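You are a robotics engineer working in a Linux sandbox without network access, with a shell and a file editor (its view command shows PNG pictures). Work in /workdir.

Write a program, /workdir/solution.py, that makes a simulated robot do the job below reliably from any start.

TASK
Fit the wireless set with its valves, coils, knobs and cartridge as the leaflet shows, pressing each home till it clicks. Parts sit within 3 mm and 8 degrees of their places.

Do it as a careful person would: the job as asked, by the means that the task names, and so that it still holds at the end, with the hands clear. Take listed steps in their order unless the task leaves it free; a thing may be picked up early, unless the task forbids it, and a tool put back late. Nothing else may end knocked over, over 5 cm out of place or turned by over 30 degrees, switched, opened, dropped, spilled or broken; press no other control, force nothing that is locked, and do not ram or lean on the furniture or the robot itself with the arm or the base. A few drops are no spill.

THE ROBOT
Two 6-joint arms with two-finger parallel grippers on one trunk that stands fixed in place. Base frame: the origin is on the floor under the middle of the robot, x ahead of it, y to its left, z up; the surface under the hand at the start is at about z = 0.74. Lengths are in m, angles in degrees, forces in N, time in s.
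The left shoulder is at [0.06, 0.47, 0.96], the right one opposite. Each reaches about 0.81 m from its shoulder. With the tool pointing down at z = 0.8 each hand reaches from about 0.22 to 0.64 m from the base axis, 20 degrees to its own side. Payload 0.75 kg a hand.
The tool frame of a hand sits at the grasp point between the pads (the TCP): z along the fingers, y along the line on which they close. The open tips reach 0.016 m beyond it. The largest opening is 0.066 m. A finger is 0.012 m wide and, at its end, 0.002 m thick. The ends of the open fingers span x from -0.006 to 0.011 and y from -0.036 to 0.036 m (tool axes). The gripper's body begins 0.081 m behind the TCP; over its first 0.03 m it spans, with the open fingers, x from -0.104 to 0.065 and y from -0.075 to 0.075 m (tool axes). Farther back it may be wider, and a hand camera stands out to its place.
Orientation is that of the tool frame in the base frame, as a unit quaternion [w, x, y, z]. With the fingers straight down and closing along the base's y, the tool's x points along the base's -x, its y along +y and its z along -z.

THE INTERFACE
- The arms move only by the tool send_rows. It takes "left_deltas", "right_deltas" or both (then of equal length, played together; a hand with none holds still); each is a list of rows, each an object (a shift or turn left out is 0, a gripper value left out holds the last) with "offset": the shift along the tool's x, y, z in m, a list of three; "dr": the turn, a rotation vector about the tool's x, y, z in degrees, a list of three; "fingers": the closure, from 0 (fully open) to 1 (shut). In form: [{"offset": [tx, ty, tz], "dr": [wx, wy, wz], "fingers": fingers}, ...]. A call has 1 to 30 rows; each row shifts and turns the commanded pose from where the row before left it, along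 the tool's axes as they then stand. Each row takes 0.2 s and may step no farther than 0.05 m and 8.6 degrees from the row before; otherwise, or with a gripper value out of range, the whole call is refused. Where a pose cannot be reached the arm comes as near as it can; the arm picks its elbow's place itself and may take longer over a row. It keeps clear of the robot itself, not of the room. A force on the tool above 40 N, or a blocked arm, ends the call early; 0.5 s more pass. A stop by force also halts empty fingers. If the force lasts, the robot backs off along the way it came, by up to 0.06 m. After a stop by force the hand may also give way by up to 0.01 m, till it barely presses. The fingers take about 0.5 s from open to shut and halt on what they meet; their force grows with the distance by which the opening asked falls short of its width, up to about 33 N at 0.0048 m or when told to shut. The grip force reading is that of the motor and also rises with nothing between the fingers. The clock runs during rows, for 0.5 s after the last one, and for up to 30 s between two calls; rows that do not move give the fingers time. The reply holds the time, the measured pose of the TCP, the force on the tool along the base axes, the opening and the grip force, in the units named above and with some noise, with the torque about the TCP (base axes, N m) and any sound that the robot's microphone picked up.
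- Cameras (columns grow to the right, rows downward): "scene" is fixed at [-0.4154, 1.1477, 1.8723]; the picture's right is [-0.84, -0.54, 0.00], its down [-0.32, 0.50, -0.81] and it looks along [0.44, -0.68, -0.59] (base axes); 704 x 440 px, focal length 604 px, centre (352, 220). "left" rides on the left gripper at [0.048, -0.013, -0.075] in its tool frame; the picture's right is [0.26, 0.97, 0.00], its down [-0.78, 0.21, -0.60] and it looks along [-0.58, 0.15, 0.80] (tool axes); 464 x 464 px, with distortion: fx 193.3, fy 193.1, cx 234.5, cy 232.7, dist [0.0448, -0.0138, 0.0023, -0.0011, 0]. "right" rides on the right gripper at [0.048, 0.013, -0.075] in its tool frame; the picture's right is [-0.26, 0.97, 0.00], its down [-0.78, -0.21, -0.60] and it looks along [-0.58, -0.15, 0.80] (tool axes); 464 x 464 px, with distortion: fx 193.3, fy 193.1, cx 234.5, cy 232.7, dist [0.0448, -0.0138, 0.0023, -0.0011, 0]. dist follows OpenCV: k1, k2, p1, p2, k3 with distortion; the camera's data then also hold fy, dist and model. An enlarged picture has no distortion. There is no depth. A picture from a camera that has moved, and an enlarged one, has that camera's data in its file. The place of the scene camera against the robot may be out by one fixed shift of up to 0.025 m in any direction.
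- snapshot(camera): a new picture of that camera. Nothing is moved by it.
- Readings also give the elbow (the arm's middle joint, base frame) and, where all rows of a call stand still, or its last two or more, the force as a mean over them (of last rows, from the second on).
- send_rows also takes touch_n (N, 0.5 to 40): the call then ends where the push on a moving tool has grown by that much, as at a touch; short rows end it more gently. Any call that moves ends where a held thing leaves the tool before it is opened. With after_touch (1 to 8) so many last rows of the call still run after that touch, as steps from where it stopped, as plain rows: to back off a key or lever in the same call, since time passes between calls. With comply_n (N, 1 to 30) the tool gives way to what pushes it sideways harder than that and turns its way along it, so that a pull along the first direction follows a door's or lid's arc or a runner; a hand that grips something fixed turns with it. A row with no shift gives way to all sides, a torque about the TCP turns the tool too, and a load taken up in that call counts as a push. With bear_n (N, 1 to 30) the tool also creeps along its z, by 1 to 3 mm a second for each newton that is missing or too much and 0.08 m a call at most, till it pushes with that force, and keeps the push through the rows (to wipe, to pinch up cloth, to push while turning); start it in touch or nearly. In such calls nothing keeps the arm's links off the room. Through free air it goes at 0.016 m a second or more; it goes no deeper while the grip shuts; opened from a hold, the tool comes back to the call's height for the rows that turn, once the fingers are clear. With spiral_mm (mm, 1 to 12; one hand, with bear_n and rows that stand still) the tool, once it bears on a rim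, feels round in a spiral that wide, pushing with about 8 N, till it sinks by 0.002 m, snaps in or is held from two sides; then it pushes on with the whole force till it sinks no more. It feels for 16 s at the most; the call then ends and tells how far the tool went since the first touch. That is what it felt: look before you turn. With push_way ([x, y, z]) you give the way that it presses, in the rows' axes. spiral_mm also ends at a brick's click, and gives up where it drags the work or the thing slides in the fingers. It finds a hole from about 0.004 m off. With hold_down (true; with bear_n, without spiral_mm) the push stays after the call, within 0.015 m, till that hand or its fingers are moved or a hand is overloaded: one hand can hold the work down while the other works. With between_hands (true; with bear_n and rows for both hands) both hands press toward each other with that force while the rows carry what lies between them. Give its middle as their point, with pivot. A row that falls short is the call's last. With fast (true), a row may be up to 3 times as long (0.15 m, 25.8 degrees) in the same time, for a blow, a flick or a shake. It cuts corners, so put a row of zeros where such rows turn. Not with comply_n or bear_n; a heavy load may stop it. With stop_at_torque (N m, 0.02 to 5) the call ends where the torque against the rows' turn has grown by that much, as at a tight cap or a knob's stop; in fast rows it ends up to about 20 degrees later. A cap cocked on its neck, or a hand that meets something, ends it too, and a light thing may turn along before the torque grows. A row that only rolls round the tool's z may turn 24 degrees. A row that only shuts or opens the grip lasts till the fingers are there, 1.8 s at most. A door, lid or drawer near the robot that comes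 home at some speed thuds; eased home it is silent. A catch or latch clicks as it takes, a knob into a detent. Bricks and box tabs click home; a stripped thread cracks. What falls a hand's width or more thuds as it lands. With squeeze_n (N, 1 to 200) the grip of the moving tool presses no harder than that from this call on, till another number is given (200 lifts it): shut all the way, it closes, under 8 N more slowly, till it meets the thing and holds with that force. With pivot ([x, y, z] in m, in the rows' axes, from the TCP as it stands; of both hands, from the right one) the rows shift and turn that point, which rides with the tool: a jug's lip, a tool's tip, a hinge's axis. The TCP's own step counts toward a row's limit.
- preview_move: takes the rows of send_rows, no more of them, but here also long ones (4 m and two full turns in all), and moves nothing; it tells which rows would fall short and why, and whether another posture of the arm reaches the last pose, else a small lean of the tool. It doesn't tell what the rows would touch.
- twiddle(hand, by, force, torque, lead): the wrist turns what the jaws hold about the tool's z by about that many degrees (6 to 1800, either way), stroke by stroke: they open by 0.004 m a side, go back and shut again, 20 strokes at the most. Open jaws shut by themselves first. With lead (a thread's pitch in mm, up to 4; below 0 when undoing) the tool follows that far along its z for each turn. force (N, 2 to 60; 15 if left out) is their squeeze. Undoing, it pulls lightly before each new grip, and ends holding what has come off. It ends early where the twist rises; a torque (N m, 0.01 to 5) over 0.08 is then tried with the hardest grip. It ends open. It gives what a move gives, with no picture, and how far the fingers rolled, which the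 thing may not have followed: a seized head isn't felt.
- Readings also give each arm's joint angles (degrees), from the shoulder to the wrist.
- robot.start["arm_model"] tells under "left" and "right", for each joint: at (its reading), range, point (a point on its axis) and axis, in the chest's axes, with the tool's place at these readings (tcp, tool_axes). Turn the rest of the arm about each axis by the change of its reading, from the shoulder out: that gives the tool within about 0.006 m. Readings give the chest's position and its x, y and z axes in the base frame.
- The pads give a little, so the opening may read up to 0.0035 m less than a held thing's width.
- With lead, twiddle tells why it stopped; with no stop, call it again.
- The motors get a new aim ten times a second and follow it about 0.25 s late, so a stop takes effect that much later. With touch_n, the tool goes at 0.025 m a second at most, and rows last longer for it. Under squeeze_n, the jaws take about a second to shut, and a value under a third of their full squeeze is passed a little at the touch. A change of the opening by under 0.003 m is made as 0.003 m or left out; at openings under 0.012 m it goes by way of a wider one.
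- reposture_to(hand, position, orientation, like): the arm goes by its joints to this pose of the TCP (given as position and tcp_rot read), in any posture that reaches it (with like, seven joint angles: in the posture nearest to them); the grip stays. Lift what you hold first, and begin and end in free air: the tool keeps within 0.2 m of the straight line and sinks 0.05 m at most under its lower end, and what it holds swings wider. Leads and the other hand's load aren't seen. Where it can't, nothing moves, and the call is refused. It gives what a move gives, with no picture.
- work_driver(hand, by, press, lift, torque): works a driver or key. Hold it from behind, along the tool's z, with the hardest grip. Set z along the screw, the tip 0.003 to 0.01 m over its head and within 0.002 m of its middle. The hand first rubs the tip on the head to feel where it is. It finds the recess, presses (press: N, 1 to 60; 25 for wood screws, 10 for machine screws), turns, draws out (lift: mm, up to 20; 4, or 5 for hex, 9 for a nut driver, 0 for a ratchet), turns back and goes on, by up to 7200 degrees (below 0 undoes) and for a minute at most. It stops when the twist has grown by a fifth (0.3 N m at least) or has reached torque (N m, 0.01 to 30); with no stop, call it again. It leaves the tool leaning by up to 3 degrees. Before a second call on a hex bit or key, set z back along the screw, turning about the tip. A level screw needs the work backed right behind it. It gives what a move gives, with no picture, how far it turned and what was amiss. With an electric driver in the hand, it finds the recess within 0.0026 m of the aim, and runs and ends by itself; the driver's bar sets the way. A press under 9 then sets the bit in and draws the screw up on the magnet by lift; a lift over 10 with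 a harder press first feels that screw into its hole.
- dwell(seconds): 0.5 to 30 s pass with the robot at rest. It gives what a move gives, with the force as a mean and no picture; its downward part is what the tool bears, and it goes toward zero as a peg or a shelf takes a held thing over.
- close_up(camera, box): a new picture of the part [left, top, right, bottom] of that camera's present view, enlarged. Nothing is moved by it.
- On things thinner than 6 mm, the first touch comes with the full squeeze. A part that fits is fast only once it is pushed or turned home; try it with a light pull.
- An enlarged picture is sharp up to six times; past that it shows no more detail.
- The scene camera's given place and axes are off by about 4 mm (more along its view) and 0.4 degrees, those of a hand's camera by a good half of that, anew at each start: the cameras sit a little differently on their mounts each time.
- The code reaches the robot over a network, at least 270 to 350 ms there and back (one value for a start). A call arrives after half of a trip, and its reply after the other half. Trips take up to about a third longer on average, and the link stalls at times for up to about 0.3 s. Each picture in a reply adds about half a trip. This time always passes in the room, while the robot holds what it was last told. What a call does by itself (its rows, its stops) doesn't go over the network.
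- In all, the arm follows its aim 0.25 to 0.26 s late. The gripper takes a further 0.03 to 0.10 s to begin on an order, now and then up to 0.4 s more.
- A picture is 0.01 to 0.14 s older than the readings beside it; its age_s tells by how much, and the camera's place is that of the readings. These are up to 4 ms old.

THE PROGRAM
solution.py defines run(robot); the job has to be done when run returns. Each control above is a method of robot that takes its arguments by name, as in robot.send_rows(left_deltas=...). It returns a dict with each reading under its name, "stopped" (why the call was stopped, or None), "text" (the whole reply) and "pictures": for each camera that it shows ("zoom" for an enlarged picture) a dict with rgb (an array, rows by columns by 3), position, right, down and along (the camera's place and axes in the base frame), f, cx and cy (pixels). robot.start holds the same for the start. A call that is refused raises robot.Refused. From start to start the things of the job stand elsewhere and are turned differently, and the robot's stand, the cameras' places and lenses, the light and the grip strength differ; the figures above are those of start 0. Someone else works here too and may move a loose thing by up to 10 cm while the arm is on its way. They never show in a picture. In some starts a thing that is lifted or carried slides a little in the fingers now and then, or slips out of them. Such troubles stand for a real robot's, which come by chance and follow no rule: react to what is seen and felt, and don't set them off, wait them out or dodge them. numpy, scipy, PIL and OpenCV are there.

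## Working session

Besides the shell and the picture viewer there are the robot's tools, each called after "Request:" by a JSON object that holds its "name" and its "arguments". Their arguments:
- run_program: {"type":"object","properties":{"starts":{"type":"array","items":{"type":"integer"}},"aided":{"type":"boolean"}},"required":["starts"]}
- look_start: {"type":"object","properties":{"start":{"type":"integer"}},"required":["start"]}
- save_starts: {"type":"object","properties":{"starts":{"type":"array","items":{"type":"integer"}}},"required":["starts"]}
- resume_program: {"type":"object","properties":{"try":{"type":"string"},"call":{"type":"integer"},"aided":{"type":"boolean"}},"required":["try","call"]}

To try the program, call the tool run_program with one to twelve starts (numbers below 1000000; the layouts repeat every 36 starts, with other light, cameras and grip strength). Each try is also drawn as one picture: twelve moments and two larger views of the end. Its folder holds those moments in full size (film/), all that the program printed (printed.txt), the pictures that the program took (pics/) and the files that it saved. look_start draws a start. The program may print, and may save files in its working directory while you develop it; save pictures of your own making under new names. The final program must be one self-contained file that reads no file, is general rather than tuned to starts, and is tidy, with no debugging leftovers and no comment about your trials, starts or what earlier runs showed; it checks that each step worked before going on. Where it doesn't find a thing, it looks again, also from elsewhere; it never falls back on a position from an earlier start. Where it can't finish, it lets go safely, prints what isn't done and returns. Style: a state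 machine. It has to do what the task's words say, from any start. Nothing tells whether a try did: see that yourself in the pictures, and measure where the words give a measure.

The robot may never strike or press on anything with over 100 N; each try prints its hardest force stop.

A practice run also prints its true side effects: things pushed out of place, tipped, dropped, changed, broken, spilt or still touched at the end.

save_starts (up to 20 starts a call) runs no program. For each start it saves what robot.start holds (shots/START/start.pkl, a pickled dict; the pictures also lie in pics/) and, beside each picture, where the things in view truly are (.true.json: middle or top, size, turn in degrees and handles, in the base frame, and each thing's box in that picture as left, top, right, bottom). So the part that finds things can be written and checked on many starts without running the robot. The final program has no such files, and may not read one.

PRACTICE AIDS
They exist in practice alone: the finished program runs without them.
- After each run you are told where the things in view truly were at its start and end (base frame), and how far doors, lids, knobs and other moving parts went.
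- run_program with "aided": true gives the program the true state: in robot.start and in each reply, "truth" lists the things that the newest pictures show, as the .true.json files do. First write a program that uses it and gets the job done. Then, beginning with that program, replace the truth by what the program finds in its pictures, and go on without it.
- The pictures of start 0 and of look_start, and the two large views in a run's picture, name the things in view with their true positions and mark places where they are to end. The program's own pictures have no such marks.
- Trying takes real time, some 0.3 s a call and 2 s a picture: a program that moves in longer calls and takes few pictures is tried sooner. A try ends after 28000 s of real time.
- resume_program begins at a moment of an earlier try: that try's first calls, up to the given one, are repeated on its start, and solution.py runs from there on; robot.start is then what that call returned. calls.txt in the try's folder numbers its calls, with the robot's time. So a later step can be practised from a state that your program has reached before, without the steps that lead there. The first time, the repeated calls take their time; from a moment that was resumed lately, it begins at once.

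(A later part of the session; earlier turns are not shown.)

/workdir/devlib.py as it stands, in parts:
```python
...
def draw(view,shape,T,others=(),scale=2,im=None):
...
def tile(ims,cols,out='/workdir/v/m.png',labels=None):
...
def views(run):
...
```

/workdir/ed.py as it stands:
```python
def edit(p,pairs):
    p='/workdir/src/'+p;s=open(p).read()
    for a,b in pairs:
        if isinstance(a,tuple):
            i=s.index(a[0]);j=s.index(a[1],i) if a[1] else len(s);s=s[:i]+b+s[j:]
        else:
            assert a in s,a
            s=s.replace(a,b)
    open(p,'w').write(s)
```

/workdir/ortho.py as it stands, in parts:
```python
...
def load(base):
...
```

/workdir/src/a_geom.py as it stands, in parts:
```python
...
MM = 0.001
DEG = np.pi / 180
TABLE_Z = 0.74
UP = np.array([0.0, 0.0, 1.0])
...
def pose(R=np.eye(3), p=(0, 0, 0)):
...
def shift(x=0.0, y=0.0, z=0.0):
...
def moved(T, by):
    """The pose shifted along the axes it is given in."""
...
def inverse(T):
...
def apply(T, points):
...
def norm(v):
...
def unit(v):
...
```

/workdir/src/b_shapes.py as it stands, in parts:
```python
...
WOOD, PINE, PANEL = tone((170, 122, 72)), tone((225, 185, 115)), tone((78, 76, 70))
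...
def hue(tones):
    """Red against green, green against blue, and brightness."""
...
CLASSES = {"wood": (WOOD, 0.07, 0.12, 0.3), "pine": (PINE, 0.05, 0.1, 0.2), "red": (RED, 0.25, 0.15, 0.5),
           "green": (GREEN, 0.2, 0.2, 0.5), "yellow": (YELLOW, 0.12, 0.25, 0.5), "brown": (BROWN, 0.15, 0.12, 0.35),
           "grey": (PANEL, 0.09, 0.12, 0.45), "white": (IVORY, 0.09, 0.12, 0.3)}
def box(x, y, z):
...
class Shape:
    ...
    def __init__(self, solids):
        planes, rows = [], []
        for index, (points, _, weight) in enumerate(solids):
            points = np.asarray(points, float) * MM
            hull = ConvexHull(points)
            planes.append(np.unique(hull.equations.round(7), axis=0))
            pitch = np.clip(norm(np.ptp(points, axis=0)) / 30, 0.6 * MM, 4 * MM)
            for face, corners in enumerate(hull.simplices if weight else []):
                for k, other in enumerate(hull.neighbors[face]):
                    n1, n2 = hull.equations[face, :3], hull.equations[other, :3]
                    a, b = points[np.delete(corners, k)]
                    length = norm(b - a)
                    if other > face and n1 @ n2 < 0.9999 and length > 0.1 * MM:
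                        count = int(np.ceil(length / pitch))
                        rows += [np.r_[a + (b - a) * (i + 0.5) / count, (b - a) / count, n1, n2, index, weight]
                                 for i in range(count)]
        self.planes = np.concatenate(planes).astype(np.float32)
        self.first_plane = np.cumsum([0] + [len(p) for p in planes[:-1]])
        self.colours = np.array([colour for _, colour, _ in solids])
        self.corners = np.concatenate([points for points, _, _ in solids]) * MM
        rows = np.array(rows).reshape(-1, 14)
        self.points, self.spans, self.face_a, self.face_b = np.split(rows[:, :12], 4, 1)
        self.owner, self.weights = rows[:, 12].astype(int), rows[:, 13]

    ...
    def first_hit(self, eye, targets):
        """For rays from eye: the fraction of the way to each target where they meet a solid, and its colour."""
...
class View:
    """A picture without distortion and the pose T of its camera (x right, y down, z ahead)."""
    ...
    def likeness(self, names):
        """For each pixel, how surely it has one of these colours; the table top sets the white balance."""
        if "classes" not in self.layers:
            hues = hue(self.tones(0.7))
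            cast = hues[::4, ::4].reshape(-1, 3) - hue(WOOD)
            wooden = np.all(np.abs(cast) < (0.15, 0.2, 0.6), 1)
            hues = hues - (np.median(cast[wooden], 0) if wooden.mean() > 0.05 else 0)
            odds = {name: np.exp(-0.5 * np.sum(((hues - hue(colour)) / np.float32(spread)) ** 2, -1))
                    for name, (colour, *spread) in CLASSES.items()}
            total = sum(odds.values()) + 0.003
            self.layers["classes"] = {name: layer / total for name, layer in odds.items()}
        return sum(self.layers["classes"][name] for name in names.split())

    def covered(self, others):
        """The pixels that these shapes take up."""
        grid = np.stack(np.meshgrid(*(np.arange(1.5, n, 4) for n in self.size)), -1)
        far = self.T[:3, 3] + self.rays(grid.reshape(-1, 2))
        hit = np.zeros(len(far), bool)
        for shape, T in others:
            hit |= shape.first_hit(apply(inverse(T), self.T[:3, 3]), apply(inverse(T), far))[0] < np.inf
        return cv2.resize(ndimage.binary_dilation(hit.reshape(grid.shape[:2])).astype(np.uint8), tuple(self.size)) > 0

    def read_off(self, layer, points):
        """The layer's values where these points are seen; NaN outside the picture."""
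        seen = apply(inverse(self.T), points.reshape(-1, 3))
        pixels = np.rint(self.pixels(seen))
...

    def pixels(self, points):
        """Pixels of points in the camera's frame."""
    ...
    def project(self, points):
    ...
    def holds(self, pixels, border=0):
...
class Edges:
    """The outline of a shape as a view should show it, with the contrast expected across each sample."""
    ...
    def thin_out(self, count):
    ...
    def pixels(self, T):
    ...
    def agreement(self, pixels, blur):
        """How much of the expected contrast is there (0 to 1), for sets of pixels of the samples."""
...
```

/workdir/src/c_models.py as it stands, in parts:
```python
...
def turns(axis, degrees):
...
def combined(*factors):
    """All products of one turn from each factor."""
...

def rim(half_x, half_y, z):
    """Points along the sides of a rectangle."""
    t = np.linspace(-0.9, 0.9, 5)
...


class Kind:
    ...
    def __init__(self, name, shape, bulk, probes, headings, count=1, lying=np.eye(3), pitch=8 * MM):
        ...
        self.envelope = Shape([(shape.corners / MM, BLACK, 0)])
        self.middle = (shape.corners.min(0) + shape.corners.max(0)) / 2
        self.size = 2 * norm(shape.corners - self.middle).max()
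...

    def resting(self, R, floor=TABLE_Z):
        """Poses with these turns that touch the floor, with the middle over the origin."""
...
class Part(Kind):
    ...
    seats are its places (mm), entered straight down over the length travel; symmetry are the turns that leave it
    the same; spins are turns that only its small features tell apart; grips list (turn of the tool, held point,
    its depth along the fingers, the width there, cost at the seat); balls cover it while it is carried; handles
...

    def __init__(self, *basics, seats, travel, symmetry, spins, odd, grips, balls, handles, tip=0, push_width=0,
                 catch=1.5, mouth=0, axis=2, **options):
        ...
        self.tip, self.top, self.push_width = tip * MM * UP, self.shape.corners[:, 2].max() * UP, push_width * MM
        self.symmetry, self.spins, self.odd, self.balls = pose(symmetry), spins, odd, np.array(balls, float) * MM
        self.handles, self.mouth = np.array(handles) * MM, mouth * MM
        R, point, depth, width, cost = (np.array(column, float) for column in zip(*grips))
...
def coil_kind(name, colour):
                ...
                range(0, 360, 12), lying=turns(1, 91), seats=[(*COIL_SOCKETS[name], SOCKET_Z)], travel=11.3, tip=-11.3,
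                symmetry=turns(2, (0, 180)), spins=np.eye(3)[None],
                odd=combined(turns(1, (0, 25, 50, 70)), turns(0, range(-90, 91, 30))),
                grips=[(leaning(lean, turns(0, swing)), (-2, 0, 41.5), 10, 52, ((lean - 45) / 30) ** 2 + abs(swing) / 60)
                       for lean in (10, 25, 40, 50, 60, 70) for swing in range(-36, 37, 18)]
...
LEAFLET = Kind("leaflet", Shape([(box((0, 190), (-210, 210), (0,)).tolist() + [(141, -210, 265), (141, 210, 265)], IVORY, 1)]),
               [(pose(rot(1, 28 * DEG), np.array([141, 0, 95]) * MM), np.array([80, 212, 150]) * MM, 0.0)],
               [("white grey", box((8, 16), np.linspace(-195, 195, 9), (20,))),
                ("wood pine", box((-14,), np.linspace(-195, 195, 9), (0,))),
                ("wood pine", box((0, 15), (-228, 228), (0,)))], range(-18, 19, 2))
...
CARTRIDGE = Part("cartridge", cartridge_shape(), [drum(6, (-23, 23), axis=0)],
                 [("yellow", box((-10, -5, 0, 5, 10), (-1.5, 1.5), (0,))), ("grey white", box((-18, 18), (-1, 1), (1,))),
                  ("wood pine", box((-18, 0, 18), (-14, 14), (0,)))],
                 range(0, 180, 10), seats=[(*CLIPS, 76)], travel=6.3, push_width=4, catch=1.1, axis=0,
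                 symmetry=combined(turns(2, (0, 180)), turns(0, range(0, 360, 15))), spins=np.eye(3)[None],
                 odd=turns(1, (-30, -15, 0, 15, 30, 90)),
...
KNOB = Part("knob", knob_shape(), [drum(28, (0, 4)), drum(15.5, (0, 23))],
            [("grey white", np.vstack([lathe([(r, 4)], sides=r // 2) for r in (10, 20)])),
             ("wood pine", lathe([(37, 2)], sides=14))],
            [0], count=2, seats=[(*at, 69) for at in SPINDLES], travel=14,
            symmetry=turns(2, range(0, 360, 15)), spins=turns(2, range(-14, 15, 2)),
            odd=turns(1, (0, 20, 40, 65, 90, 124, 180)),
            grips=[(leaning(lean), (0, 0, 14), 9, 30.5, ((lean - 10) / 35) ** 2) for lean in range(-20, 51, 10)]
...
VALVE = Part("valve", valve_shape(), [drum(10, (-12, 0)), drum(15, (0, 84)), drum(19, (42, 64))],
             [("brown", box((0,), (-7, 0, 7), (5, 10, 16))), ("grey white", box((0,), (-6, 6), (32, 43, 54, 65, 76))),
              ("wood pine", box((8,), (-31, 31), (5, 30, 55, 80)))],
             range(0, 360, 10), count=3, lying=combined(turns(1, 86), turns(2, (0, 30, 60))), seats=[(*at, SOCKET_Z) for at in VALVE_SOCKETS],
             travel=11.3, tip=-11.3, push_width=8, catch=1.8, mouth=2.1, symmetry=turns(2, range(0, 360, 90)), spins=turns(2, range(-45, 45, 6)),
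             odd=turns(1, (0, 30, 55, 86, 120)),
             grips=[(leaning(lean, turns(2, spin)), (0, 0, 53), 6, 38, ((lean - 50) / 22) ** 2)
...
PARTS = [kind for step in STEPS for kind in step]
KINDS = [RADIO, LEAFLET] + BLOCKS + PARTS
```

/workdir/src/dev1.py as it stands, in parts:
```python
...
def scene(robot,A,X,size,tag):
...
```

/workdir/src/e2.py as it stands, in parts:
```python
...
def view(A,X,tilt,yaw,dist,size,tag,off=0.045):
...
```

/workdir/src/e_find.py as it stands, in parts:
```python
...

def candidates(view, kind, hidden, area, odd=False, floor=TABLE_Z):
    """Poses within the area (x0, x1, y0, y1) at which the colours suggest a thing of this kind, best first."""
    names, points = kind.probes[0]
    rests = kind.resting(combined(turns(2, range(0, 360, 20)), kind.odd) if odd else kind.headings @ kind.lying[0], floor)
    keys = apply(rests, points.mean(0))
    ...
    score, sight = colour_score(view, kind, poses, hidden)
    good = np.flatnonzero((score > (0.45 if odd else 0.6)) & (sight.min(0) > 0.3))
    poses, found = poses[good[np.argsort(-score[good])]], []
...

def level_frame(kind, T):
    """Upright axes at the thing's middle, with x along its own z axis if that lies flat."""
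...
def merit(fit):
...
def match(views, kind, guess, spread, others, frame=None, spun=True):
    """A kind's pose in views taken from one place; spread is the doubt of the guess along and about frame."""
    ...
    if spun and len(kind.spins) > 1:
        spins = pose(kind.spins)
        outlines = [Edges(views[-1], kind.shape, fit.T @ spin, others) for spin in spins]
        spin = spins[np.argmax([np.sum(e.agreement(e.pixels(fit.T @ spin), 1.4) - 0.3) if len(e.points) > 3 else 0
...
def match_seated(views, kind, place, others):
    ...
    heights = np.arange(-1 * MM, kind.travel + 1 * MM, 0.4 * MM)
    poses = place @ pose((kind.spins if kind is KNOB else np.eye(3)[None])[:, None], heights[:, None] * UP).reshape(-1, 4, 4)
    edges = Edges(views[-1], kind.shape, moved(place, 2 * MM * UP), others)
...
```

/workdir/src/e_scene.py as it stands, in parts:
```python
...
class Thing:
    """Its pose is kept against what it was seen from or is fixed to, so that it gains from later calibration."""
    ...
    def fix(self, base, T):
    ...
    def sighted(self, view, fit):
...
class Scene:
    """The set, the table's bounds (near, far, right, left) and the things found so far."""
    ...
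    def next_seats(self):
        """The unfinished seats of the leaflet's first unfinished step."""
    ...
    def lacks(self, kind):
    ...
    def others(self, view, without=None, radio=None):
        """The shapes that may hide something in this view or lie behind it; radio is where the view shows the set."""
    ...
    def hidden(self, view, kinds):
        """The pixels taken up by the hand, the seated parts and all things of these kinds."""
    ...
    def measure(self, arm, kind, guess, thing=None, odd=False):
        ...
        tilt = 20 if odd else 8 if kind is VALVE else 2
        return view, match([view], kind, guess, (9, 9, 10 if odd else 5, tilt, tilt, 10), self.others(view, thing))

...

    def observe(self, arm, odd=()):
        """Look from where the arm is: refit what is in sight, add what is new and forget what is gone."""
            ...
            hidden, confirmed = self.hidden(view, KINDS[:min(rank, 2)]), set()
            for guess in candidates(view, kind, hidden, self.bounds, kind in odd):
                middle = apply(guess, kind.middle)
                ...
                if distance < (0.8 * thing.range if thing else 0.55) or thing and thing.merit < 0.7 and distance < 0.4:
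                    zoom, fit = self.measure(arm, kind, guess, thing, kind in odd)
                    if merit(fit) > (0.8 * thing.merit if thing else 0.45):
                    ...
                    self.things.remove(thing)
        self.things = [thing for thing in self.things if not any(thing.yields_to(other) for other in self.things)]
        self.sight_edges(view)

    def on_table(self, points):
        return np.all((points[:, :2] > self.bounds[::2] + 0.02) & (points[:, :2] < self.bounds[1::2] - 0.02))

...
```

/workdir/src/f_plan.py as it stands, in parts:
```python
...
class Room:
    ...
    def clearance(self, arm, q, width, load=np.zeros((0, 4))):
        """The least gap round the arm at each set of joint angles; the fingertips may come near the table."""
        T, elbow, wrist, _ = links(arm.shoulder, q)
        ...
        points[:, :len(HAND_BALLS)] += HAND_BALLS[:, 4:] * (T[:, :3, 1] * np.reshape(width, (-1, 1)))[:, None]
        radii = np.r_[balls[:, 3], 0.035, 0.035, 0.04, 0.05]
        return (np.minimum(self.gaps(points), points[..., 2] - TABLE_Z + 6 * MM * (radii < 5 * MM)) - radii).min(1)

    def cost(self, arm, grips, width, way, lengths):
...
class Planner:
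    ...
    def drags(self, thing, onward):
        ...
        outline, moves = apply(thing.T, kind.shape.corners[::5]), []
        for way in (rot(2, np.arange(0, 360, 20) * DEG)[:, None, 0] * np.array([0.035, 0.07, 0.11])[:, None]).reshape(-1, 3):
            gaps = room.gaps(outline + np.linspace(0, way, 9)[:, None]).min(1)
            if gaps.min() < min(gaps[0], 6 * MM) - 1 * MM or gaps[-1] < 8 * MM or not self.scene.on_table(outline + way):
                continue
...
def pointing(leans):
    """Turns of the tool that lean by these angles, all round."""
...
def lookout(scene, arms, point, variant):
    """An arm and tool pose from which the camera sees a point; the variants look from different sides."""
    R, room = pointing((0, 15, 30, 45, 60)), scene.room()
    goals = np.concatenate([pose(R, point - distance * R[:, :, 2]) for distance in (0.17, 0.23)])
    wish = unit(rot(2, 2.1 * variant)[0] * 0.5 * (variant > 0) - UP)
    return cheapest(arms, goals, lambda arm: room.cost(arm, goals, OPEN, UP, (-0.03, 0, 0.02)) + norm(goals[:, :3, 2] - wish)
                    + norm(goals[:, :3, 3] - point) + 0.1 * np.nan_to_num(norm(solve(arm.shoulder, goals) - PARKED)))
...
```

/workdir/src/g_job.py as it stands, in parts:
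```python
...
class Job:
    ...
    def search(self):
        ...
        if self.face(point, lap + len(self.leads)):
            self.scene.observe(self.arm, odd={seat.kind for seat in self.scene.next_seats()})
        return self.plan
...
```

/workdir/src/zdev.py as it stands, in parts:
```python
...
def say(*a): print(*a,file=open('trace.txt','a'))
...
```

View /workdir/v/m.png

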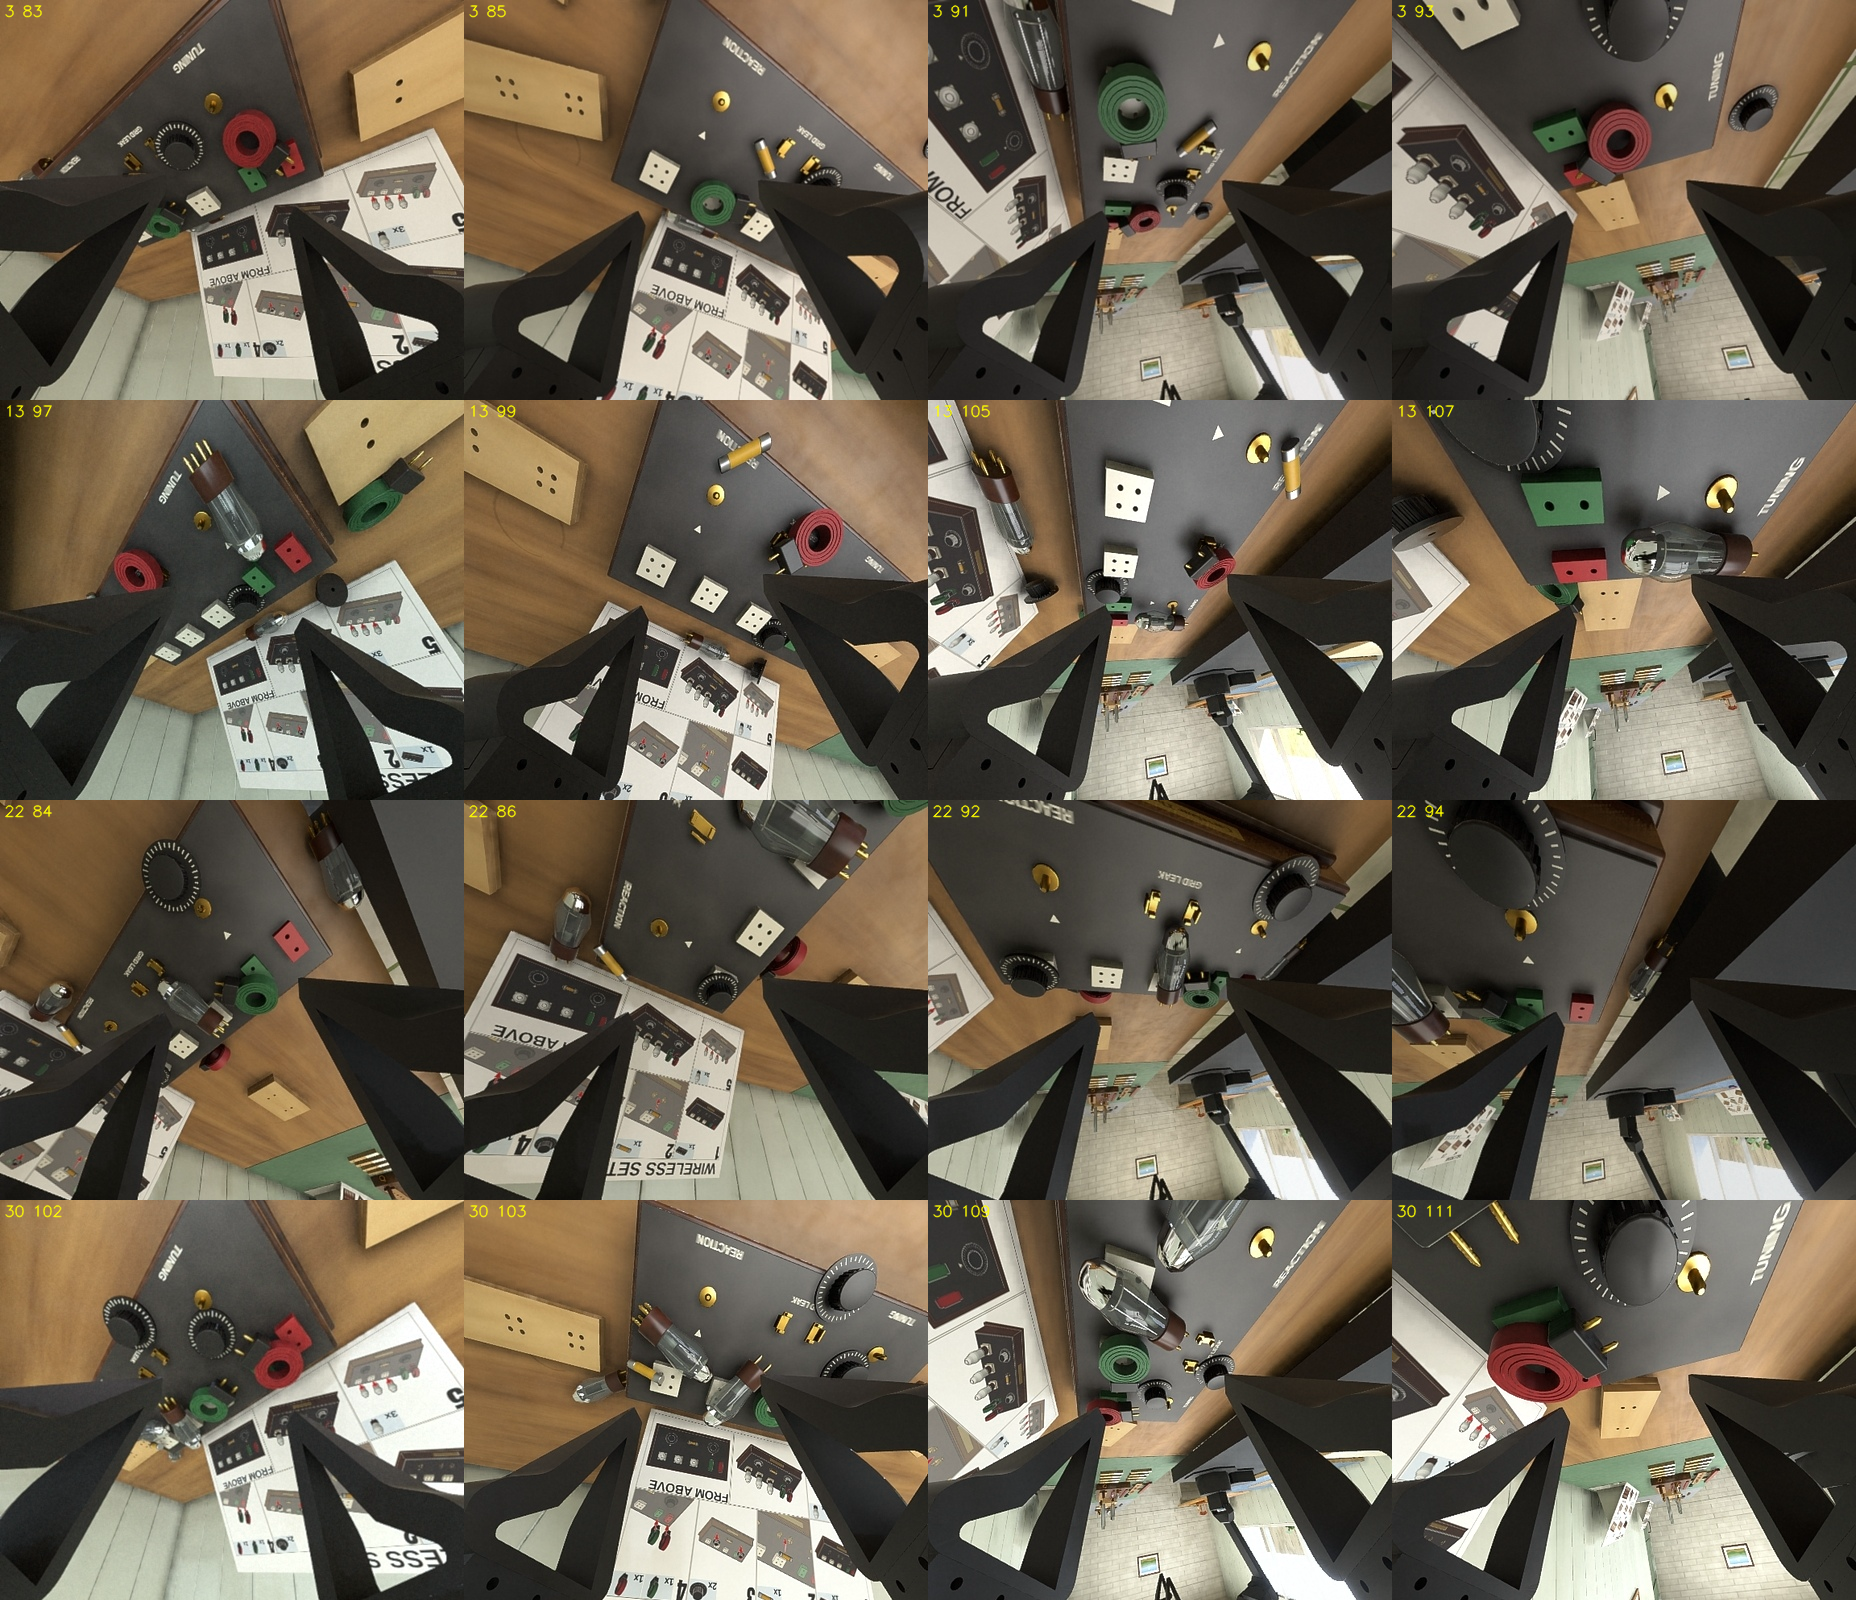

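```bash
cd /workdir
cat > p1.py <<'E'
from ed import edit
edit('b_shapes.py',[
("""            self.layers["classes"] = {name: layer / total for name, layer in odds.items()}
""","""            self.layers["classes"] = {name: layer / total for name, layer in odds.items()}
            light = np.ascontiguousarray(hues[..., 2], np.float32)
            self.layers["classes"]["marks"] = np.clip(cv2.morphologyEx(light, cv2.MORPH_TOPHAT, np.ones((5, 5))) * 2.5 - 0.3, 0, 1)
"""),
(("    def covered(self","    def read_off"),'''    def render(self, shapes):
        """The colours that these shapes would have on a bare table, at every third pixel."""
        grid = np.stack(np.meshgrid(*(np.arange(1, n, 3) for n in self.size)), -1)
        eye, rays = self.T[:3, 3], unit(self.rays(grid.reshape(-1, 2)))
        depth, colours = np.full(len(rays), np.inf), np.tile(WOOD, (len(rays), 1))
        for shape, T in shapes:
            near = np.flatnonzero(norm(np.cross(apply(T, shape.middle) - eye, rays)) < shape.radius)
            if len(near):
                hit, colour = shape.first_hit(apply(inverse(T), eye), apply(inverse(T), eye + rays[near]))
                front = hit < depth[near]
                depth[near[front]], colours[near[front]] = hit[front], colour[front]
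        return colours.reshape(grid.shape[:2] + (3,))

    def spread(self, coarse, by):
        """A rendered mask at the picture's size, grown by that many of its cells."""
        return cv2.resize(ndimage.binary_dilation(coarse, iterations=by).astype(np.uint8), tuple(self.size)) > 0

    def covered(self, shapes):
        """The pixels that these shapes take up."""
        return self.spread(np.any(self.render(shapes) != WOOD, -1), 1)

'''),
("        rows = np.array(rows).reshape(-1, 14)\n","""        self.middle = (self.corners.min(0) + self.corners.max(0)) / 2
        self.radius = norm(self.corners - self.middle).max()
        rows = np.array(rows).reshape(-1, 14)
"""),
])
edit('c_models.py',[
(("        self.middle = (shape.corners","    def resting"),"""        self.middle, self.size = shape.middle, 2 * shape.radius
        self.spins = np.eye(4)[None]

"""),
("spins are turns that only its small features tell apart;","spins are turns that only its small features tell apart; odd are the turns in which it may come to lie\n    after a fall, and tell is the point that then gives it away, its height, and the colour there;"),
("symmetry, spins, odd, grips,","symmetry, spins, odd, tell, grips,"),
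("pose(symmetry), spins, odd, np.array(balls, float) * MM\n","pose(symmetry), spins, pose(odd), np.array(balls, float) * MM\n        self.tell, self.tell_height, self.tell_colour = np.array(tell[0]) * MM, tell[1] * MM, tell[2]\n"),
("def rim(",'''def tilted(degrees, headings):
    """Turns by these angles from upright, towards that many sides."""
    return combined(turns(2, np.arange(headings) * 360 / headings), turns(1, degrees))


def rim('''),
("""spins=np.eye(3)[None],
                odd=combined(turns(1, (0, 25, 50, 70)), turns(0, range(-90, 91, 30))),
""","""spins=shift(z=0.0415) @ pose(turns(0, range(0, 360, 4))) @ shift(z=-0.0415),
                odd=np.vstack([tilted([0], 1), tilted([30], 8), tilted([60, 90], 12)]) @ turns(1, 90),
                tell=((0, 0, 41.5), 12, name.split()[0]),
"""),
("""spins=np.eye(3)[None],
                 odd=turns(1, (-30, -15, 0, 15, 30, 90)),""","""spins=np.eye(4)[None],
                 odd=np.vstack([tilted([0, 25], 20), tilted([90], 1)]), tell=((0, 0, 0), 8, "yellow"),"""),
("""spins=turns(2, range(-14, 15, 2)),
            odd=turns(1, (0, 20, 40, 65, 90, 124, 180)),""","""spins=pose(turns(2, range(-14, 15, 2))),
            odd=np.vstack([tilted([0, 180], 1), tilted([20], 6), tilted([45, 124], 12)]), tell=((0, 0, 8), 10, "grey"),"""),
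("""spins=turns(2, range(-45, 45, 6)),
             odd=turns(1, (0, 30, 55, 86, 120)),""","""spins=pose(turns(2, range(-45, 45, 6))),
             odd=np.vstack([tilted([0], 1), tilted([62, 86, 110], 24)]), tell=((0, 0, 11), 17, "brown"),"""),
])
edit('e_find.py',[
("hidden, area, odd=False, floor=TABLE_Z):","hidden, area):"),
("at which the colours suggest a thing of this kind, best first.","at which the colours suggest such a thing on the table, best first."),
("kind.resting(combined(turns(2, range(0, 360, 20)), kind.odd) if odd else kind.headings @ kind.lying[0], floor)","kind.resting(kind.headings @ kind.lying[0])"),
("(score > (0.45 if odd else 0.6))","(score > 0.6)"),
("def level_frame",'''def odd_spots(view, kind, known, hidden):
    """Rays along which the part's telling colour shows although nothing known has it there, best first."""
    expected, tell = view.render(known), kind.tell_colour
    colour, *spread = CLASSES[tell]
    alike = norm((hue(expected) - hue(colour)) / spread) < 2.2
    layer = view.likeness(tell) * ~view.spread(alike & np.any(expected != WOOD, -1), 2)
    if kind is KNOB:
        layer = np.maximum(layer, 3 * view.likeness("marks") * ~view.spread(np.any(expected != PANEL, -1), 2))
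    width = {KNOB: 16, VALVE: 5, CARTRIDGE: 3}.get(kind, 12)
    layer = cv2.GaussianBlur((layer * ~hidden).astype(np.float32), (0, 0), width)
    rows, columns = np.nonzero((layer == ndimage.maximum_filter(layer, 25)) & (layer > 0.15))
    return unit(view.rays(np.c_[columns, rows][np.argsort(-layer[rows, columns])]))


def match_any_way(view, kind, point, others):
    """The best fit of a part whose telling point is about here, however it lies."""
    shifts = box(*[np.linspace(-9, 9, 11) * kind.size / 70] * 2, (0,)) @ view.T[:3, :3].T
    blur, rough = float(np.clip(np.round(1 * MM * view.f / norm(point - view.T[:3, 3])), 1, 8)), []
    for turned in kind.odd:
        T = moved(turned, point - apply(turned, kind.tell))
        edges = Edges(view, kind.shape, T, others, spacing=5)
        edges.thin_out(120)
        if len(edges.points) > 12:
            scores = np.average(edges.agreement(edges.pixels(moved(T, shifts)), blur), 1, edges.weights)
            rough.append((scores.max(), moved(T, shifts[scores.argmax()])))
    fits = [match([view], kind, T, (5, 5, 10, 12, 12, 10), others, pose(p=apply(T, kind.tell)))
            for _, T in sorted(rough, key=lambda pair: -pair[0])[:5]]
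    best = max(fits, key=merit, default=None)
    return best and max(best, match([view], kind, best.T, (4, 4, 6, 8, 8, 6), others, pose(p=apply(best.T, kind.tell))), key=merit)


def level_frame'''),
("        spins = pose(kind.spins)\n","        spins = kind.spins\n"),
("    poses = place @ pose((kind.spins if kind is KNOB else np.eye(3)[None])[:, None], heights[:, None] * UP).reshape(-1, 4, 4)",
 "    poses = place @ moved((kind.spins if kind is KNOB else np.eye(4)[None])[:, None], heights[:, None] * UP).reshape(-1, 4, 4)"),
])
edit('e_scene.py',[
("(9, 9, 10 if odd else 5, tilt, tilt, 10), self.others(view, thing))","(9, 9, 10 if odd else 5, tilt, tilt, 10), self.others(view, thing),\n                           spun=kind in (VALVE, KNOB))"),
("def observe(self, arm, odd=()):","def observe(self, arm, wanted=()):"),
("self.bounds, kind in odd):","self.bounds):"),
("guess, thing, kind in odd)","guess, thing)"),
("""        self.things = [thing for thing in self.things if not any(""","""        for kind in wanted:
            self.find_strays(view, kind)
        self.things = [thing for thing in self.things if not any("""),
("    def on_table(self",'''    def find_strays(self, view, kind):
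        """Look for a missing part that lies askew or on top of something."""
        room, eye = self.room(), view.T[:3, 3]
        known, points = self.others(view), []
        for ray in odd_spots(view, kind, known, self.hidden(view, [LEAFLET])):
            line = eye + np.arange(0.08, 0.5, 2 * MM)[:, None] * ray
            gaps = np.minimum(room.gaps(line), line[:, 2] - TABLE_Z)
            near = (gaps < kind.tell_height) & (np.minimum.accumulate(gaps) > 0)
            points += [point for point in line[1:][near[1:] & ~near[:-1]] if self.on_table(point[None], 0)]
        for point in points[:5]:
            if self.lacks(kind):
                zoom = view.arm.look(point, 1.2 * kind.size + 2 * norm(kind.tell - kind.middle) + 0.02)
                fit = match_any_way(zoom, kind, point, self.others(zoom))
                say('  stray', zoom.n, kind.name, point / MM, fit and apply(fit.T, kind.middle) / MM, fit and 'tilt %.0f merit %.2f' % (np.arccos(fit.T[2, 2]) / DEG, merit(fit)))
                fit and overlay('stray', zoom, [(kind.shape, fit.T, self.others(zoom))])
                if fit and merit(fit) > 0.45:
                    self.things.append(Thing(kind))
                    self.things[-1].sighted(zoom, fit)

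    def on_table(self'''),
("""on_table(self, points):
        return np.all((points[:, :2] > self.bounds[::2] + 0.02) & (points[:, :2] < self.bounds[1::2] - 0.02))""","""on_table(self, points, margin):
        return np.all((points[:, :2] > self.bounds[::2] + margin) & (points[:, :2] < self.bounds[1::2] - margin))"""),
])
edit('f_plan.py',[
("on_table(outline + way)","on_table(outline + way, 0.02)"),
("np.array([0.035, 0.07, 0.11])","np.array([0.035, 0.07, 0.11, 0.17])"),
("""        radii = np.r_[balls[:, 3], 0.035, 0.035, 0.04, 0.05]
        return (np.minimum(self.gaps(points), points[..., 2] - TABLE_Z + 6 * MM * (radii < 5 * MM)) - radii).min(1)""",
"""        radii = np.r_[balls[:, 3], 0.035, 0.035, 0.04, 0.05]
        points[..., 2] += 5 * MM * (radii < 5 * MM)
        return (np.minimum(self.gaps(points), points[..., 2] - TABLE_Z + 1 * MM) - radii).min(1)"""),
("the fingertips may come near the table.","the fingertips may come near what is below."),
("pointing((0, 15, 30, 45, 60)), scene.room()\n    goals = np.concatenate([pose(R, point - distance * R[:, :, 2]) for distance in (0.17, 0.23)])","pointing((0, 15, 30, 45)), scene.room()\n    goals = np.concatenate([pose(R, point - distance * R[:, :, 2]) for distance in (0.15, 0.2, 0.26)])"),
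("UP, (-0.03, 0, 0.02))","UP, (-0.07, 0, 0.02))"),
])
edit('g_job.py',[
("odd={seat.kind for seat in self.scene.next_seats()})","[kind for kind in PARTS if self.scene.lacks(kind)])"),
])
E
python3 p1.py && ./build.sh && cat > oddtest.py <<'E'
from devlib import *
import time,builtins
TR={3:dict(valve=[(546,-529,757),(340,-287,758),(560,-91,761)],red=[(451,82,823)],green=[(483,-91,826)],knob=[(411,3,823),(273,154,751)],cartridge=[(415,-76,812)]),
13:dict(valve=[(570,-62,758),(372,59,824),(279,-443,757)],red=[(350,-75,825)],green=[(490,168,763)],knob=[(467,-13,817),(574,67,759)],cartridge=[(320,-176,812)]),
22:dict(valve=[(406,-65,829),(184,-47,758),(605,-220,758)],red=[(503,50,764)],green=[(347,-29,821)],knob=[(321,-163,817),(560,-29,829)],cartridge=[(591,-161,812)]),
30:dict(valve=[(450,-199,824),(555,-306,758),(482,-121,834)],red=[(490,45,827)],green=[(486,-47,827)],knob=[(431,11,817),(359,-46,817)],cartridge=[(487,-229,821)])}
import devlib
IM=[];LB=[]
def run1(n):
    D=pickle.load(open(f'runs/034_start{n}/odd.pkl','rb'));arms,V=views(f'034_start{n}');sc=Scene(arms);sc.calibration.places=[D['place']];sc.bounds=D['bounds'];out=[];ims=[];lab=[]
    for name,T in D['things']:
        k=[k for k in KINDS if k.name==name][0]
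        if k not in PARTS: t=Thing(k);t.fix(lambda:np.eye(4),T);sc.things.append(t)
    base=list(sc.things)
    for d in D['views'][:4]:
        v=V[d['n']];v.T=d['T'];arm=v.arm;arm.errors=d['errors'];big=cv2.imdecode(d['big'],1)
        def look(at,size):
            spot=apply(inverse(v.T),at);half=np.clip(193*size/2/spot[2],39,232);mid=np.clip(232+193*spot[:2]/spot[2],half,464-half);x0,y0=(mid-half)*4;s=464/(half*8)
            im=cv2.warpAffine(cv2.GaussianBlur(big,(0,0),max(.3,.35/s)),np.array([[s,0,-x0*s],[0,s,-y0*s]]),(464,464),flags=cv2.INTER_LINEAR)
            z=View(dict(rgb=im,f=d['f']*s,cx=(d['centre'][0]-x0)*s+.5,cy=(d['centre'][1]-y0)*s+.5,right=[1,0,0],down=[0,1,0],along=[0,0,1],position=[0,0,0]));z.T,z.arm,z.read,z.width,z.n=v.T,arm,v.read,v.width,v.n;return z
        arm.look=look
        for kind in PARTS:
            if KS and kind.name[0] not in KS: continue
            sc.things=list(base);tr=np.array(TR[n][kind.name.split()[0]])*MM;res=[]
            def overlay(name,z,pairs): res.append((z,pairs[0]))
            M=[];devlib.overlay=overlay;devlib.say=lambda *a:M.append(a);sc.lacks=lambda k:True;t0=time.time();sc.find_strays(v,kind)
            vis=[i for i,p in enumerate(tr) if v.holds(v.project(p),12) and not sc.hidden(v,[])[tuple(v.project(p).astype(int)[::-1])] and norm(p-v.T[:3,3])<.4];s=''
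            for a,(z,(sh,T,oth)) in zip([a for a in M if a[-1]],res):
                e=norm(tr-apply(T,kind.middle))/MM;m=float(a[-1].split()[-1]);ok=e.min()<16
                if ok or m>.35: s+=' %s%d:%.2f'%('#%d e'%e.argmin() if ok else 'FALSE e',e.min(),m)
                if ok or m>.4 or norm(tr-a[3]*MM).min()<.04: ims.append(cv2.resize(draw(z,sh,T,oth,1),(232,232),interpolation=cv2.INTER_AREA));lab.append('%d/%d %.2f e%d'%(n,v.n,m,e.min()))
            if vis or s: out.append('%d/%d %s vis%s n%d%s'%(n,v.n,kind.name[:4],vis,len(M),s))
    return out,ims,lab
KS=sys.argv[1] if len(sys.argv)>1 else ''
if __name__=='__main__':
    from multiprocessing import Pool
    R=Pool(2).map(run1,list(TR));print(' | '.join(l for r in R for l in r[0]));tile([i for r in R for i in r[1]][:48],8,labels=[i for r in R for i in r[2]])
E
export OMP_NUM_THREADS=1 OPENBLAS_NUM_THREADS=1; time python3 oddtest.py rg
```

```text
3/83 red  vis[0] n1 #0 e14:0.63 | 3/83 gree vis[] n1 FALSE e16:0.58 | 3/85 gree vis[0] n1 #0 e13:0.44 | 3/87 red  vis[0] n1 #0 e13:0.64 | 3/87 gree vis[0] n1 #0 e15:0.19 | 3/89 gree vis[0] n1 #0 e13:0.53 | 13/97 red  vis[] n1 FALSE e18:0.83 | 13/97 gree vis[0] n1 FALSE e17:0.52 | 13/99 red  vis[0] n1 #0 e13:0.65 | 13/101 red  vis[0] n2 FALSE e26:0.61 #0 e12:0.63 | 13/103 red  vis[0] n3 FALSE e32:0.55 FALSE e22:0.64 | 22/84 red  vis[0] n1 #0 e15:0.68 | 22/84 gree vis[0] n1 FALSE e30:0.43 | 22/86 red  vis[0] n1 FALSE e35:0.73 | 22/88 gree vis[0] n1 FALSE e19:0.46 | 22/90 gree vis[] n1 #0 e13:0.49 | 30/102 red  vis[0] n1 #0 e13:0.64 | 30/102 gree vis[0] n1 FALSE e18:0.55 | 30/105 red  vis[0] n1 FALSE e16:0.58 | 30/105 gree vis[0] n1 FALSE e29:0.45
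real	1m57.601s
user	3m35.018s
sys	0m1.285s
```

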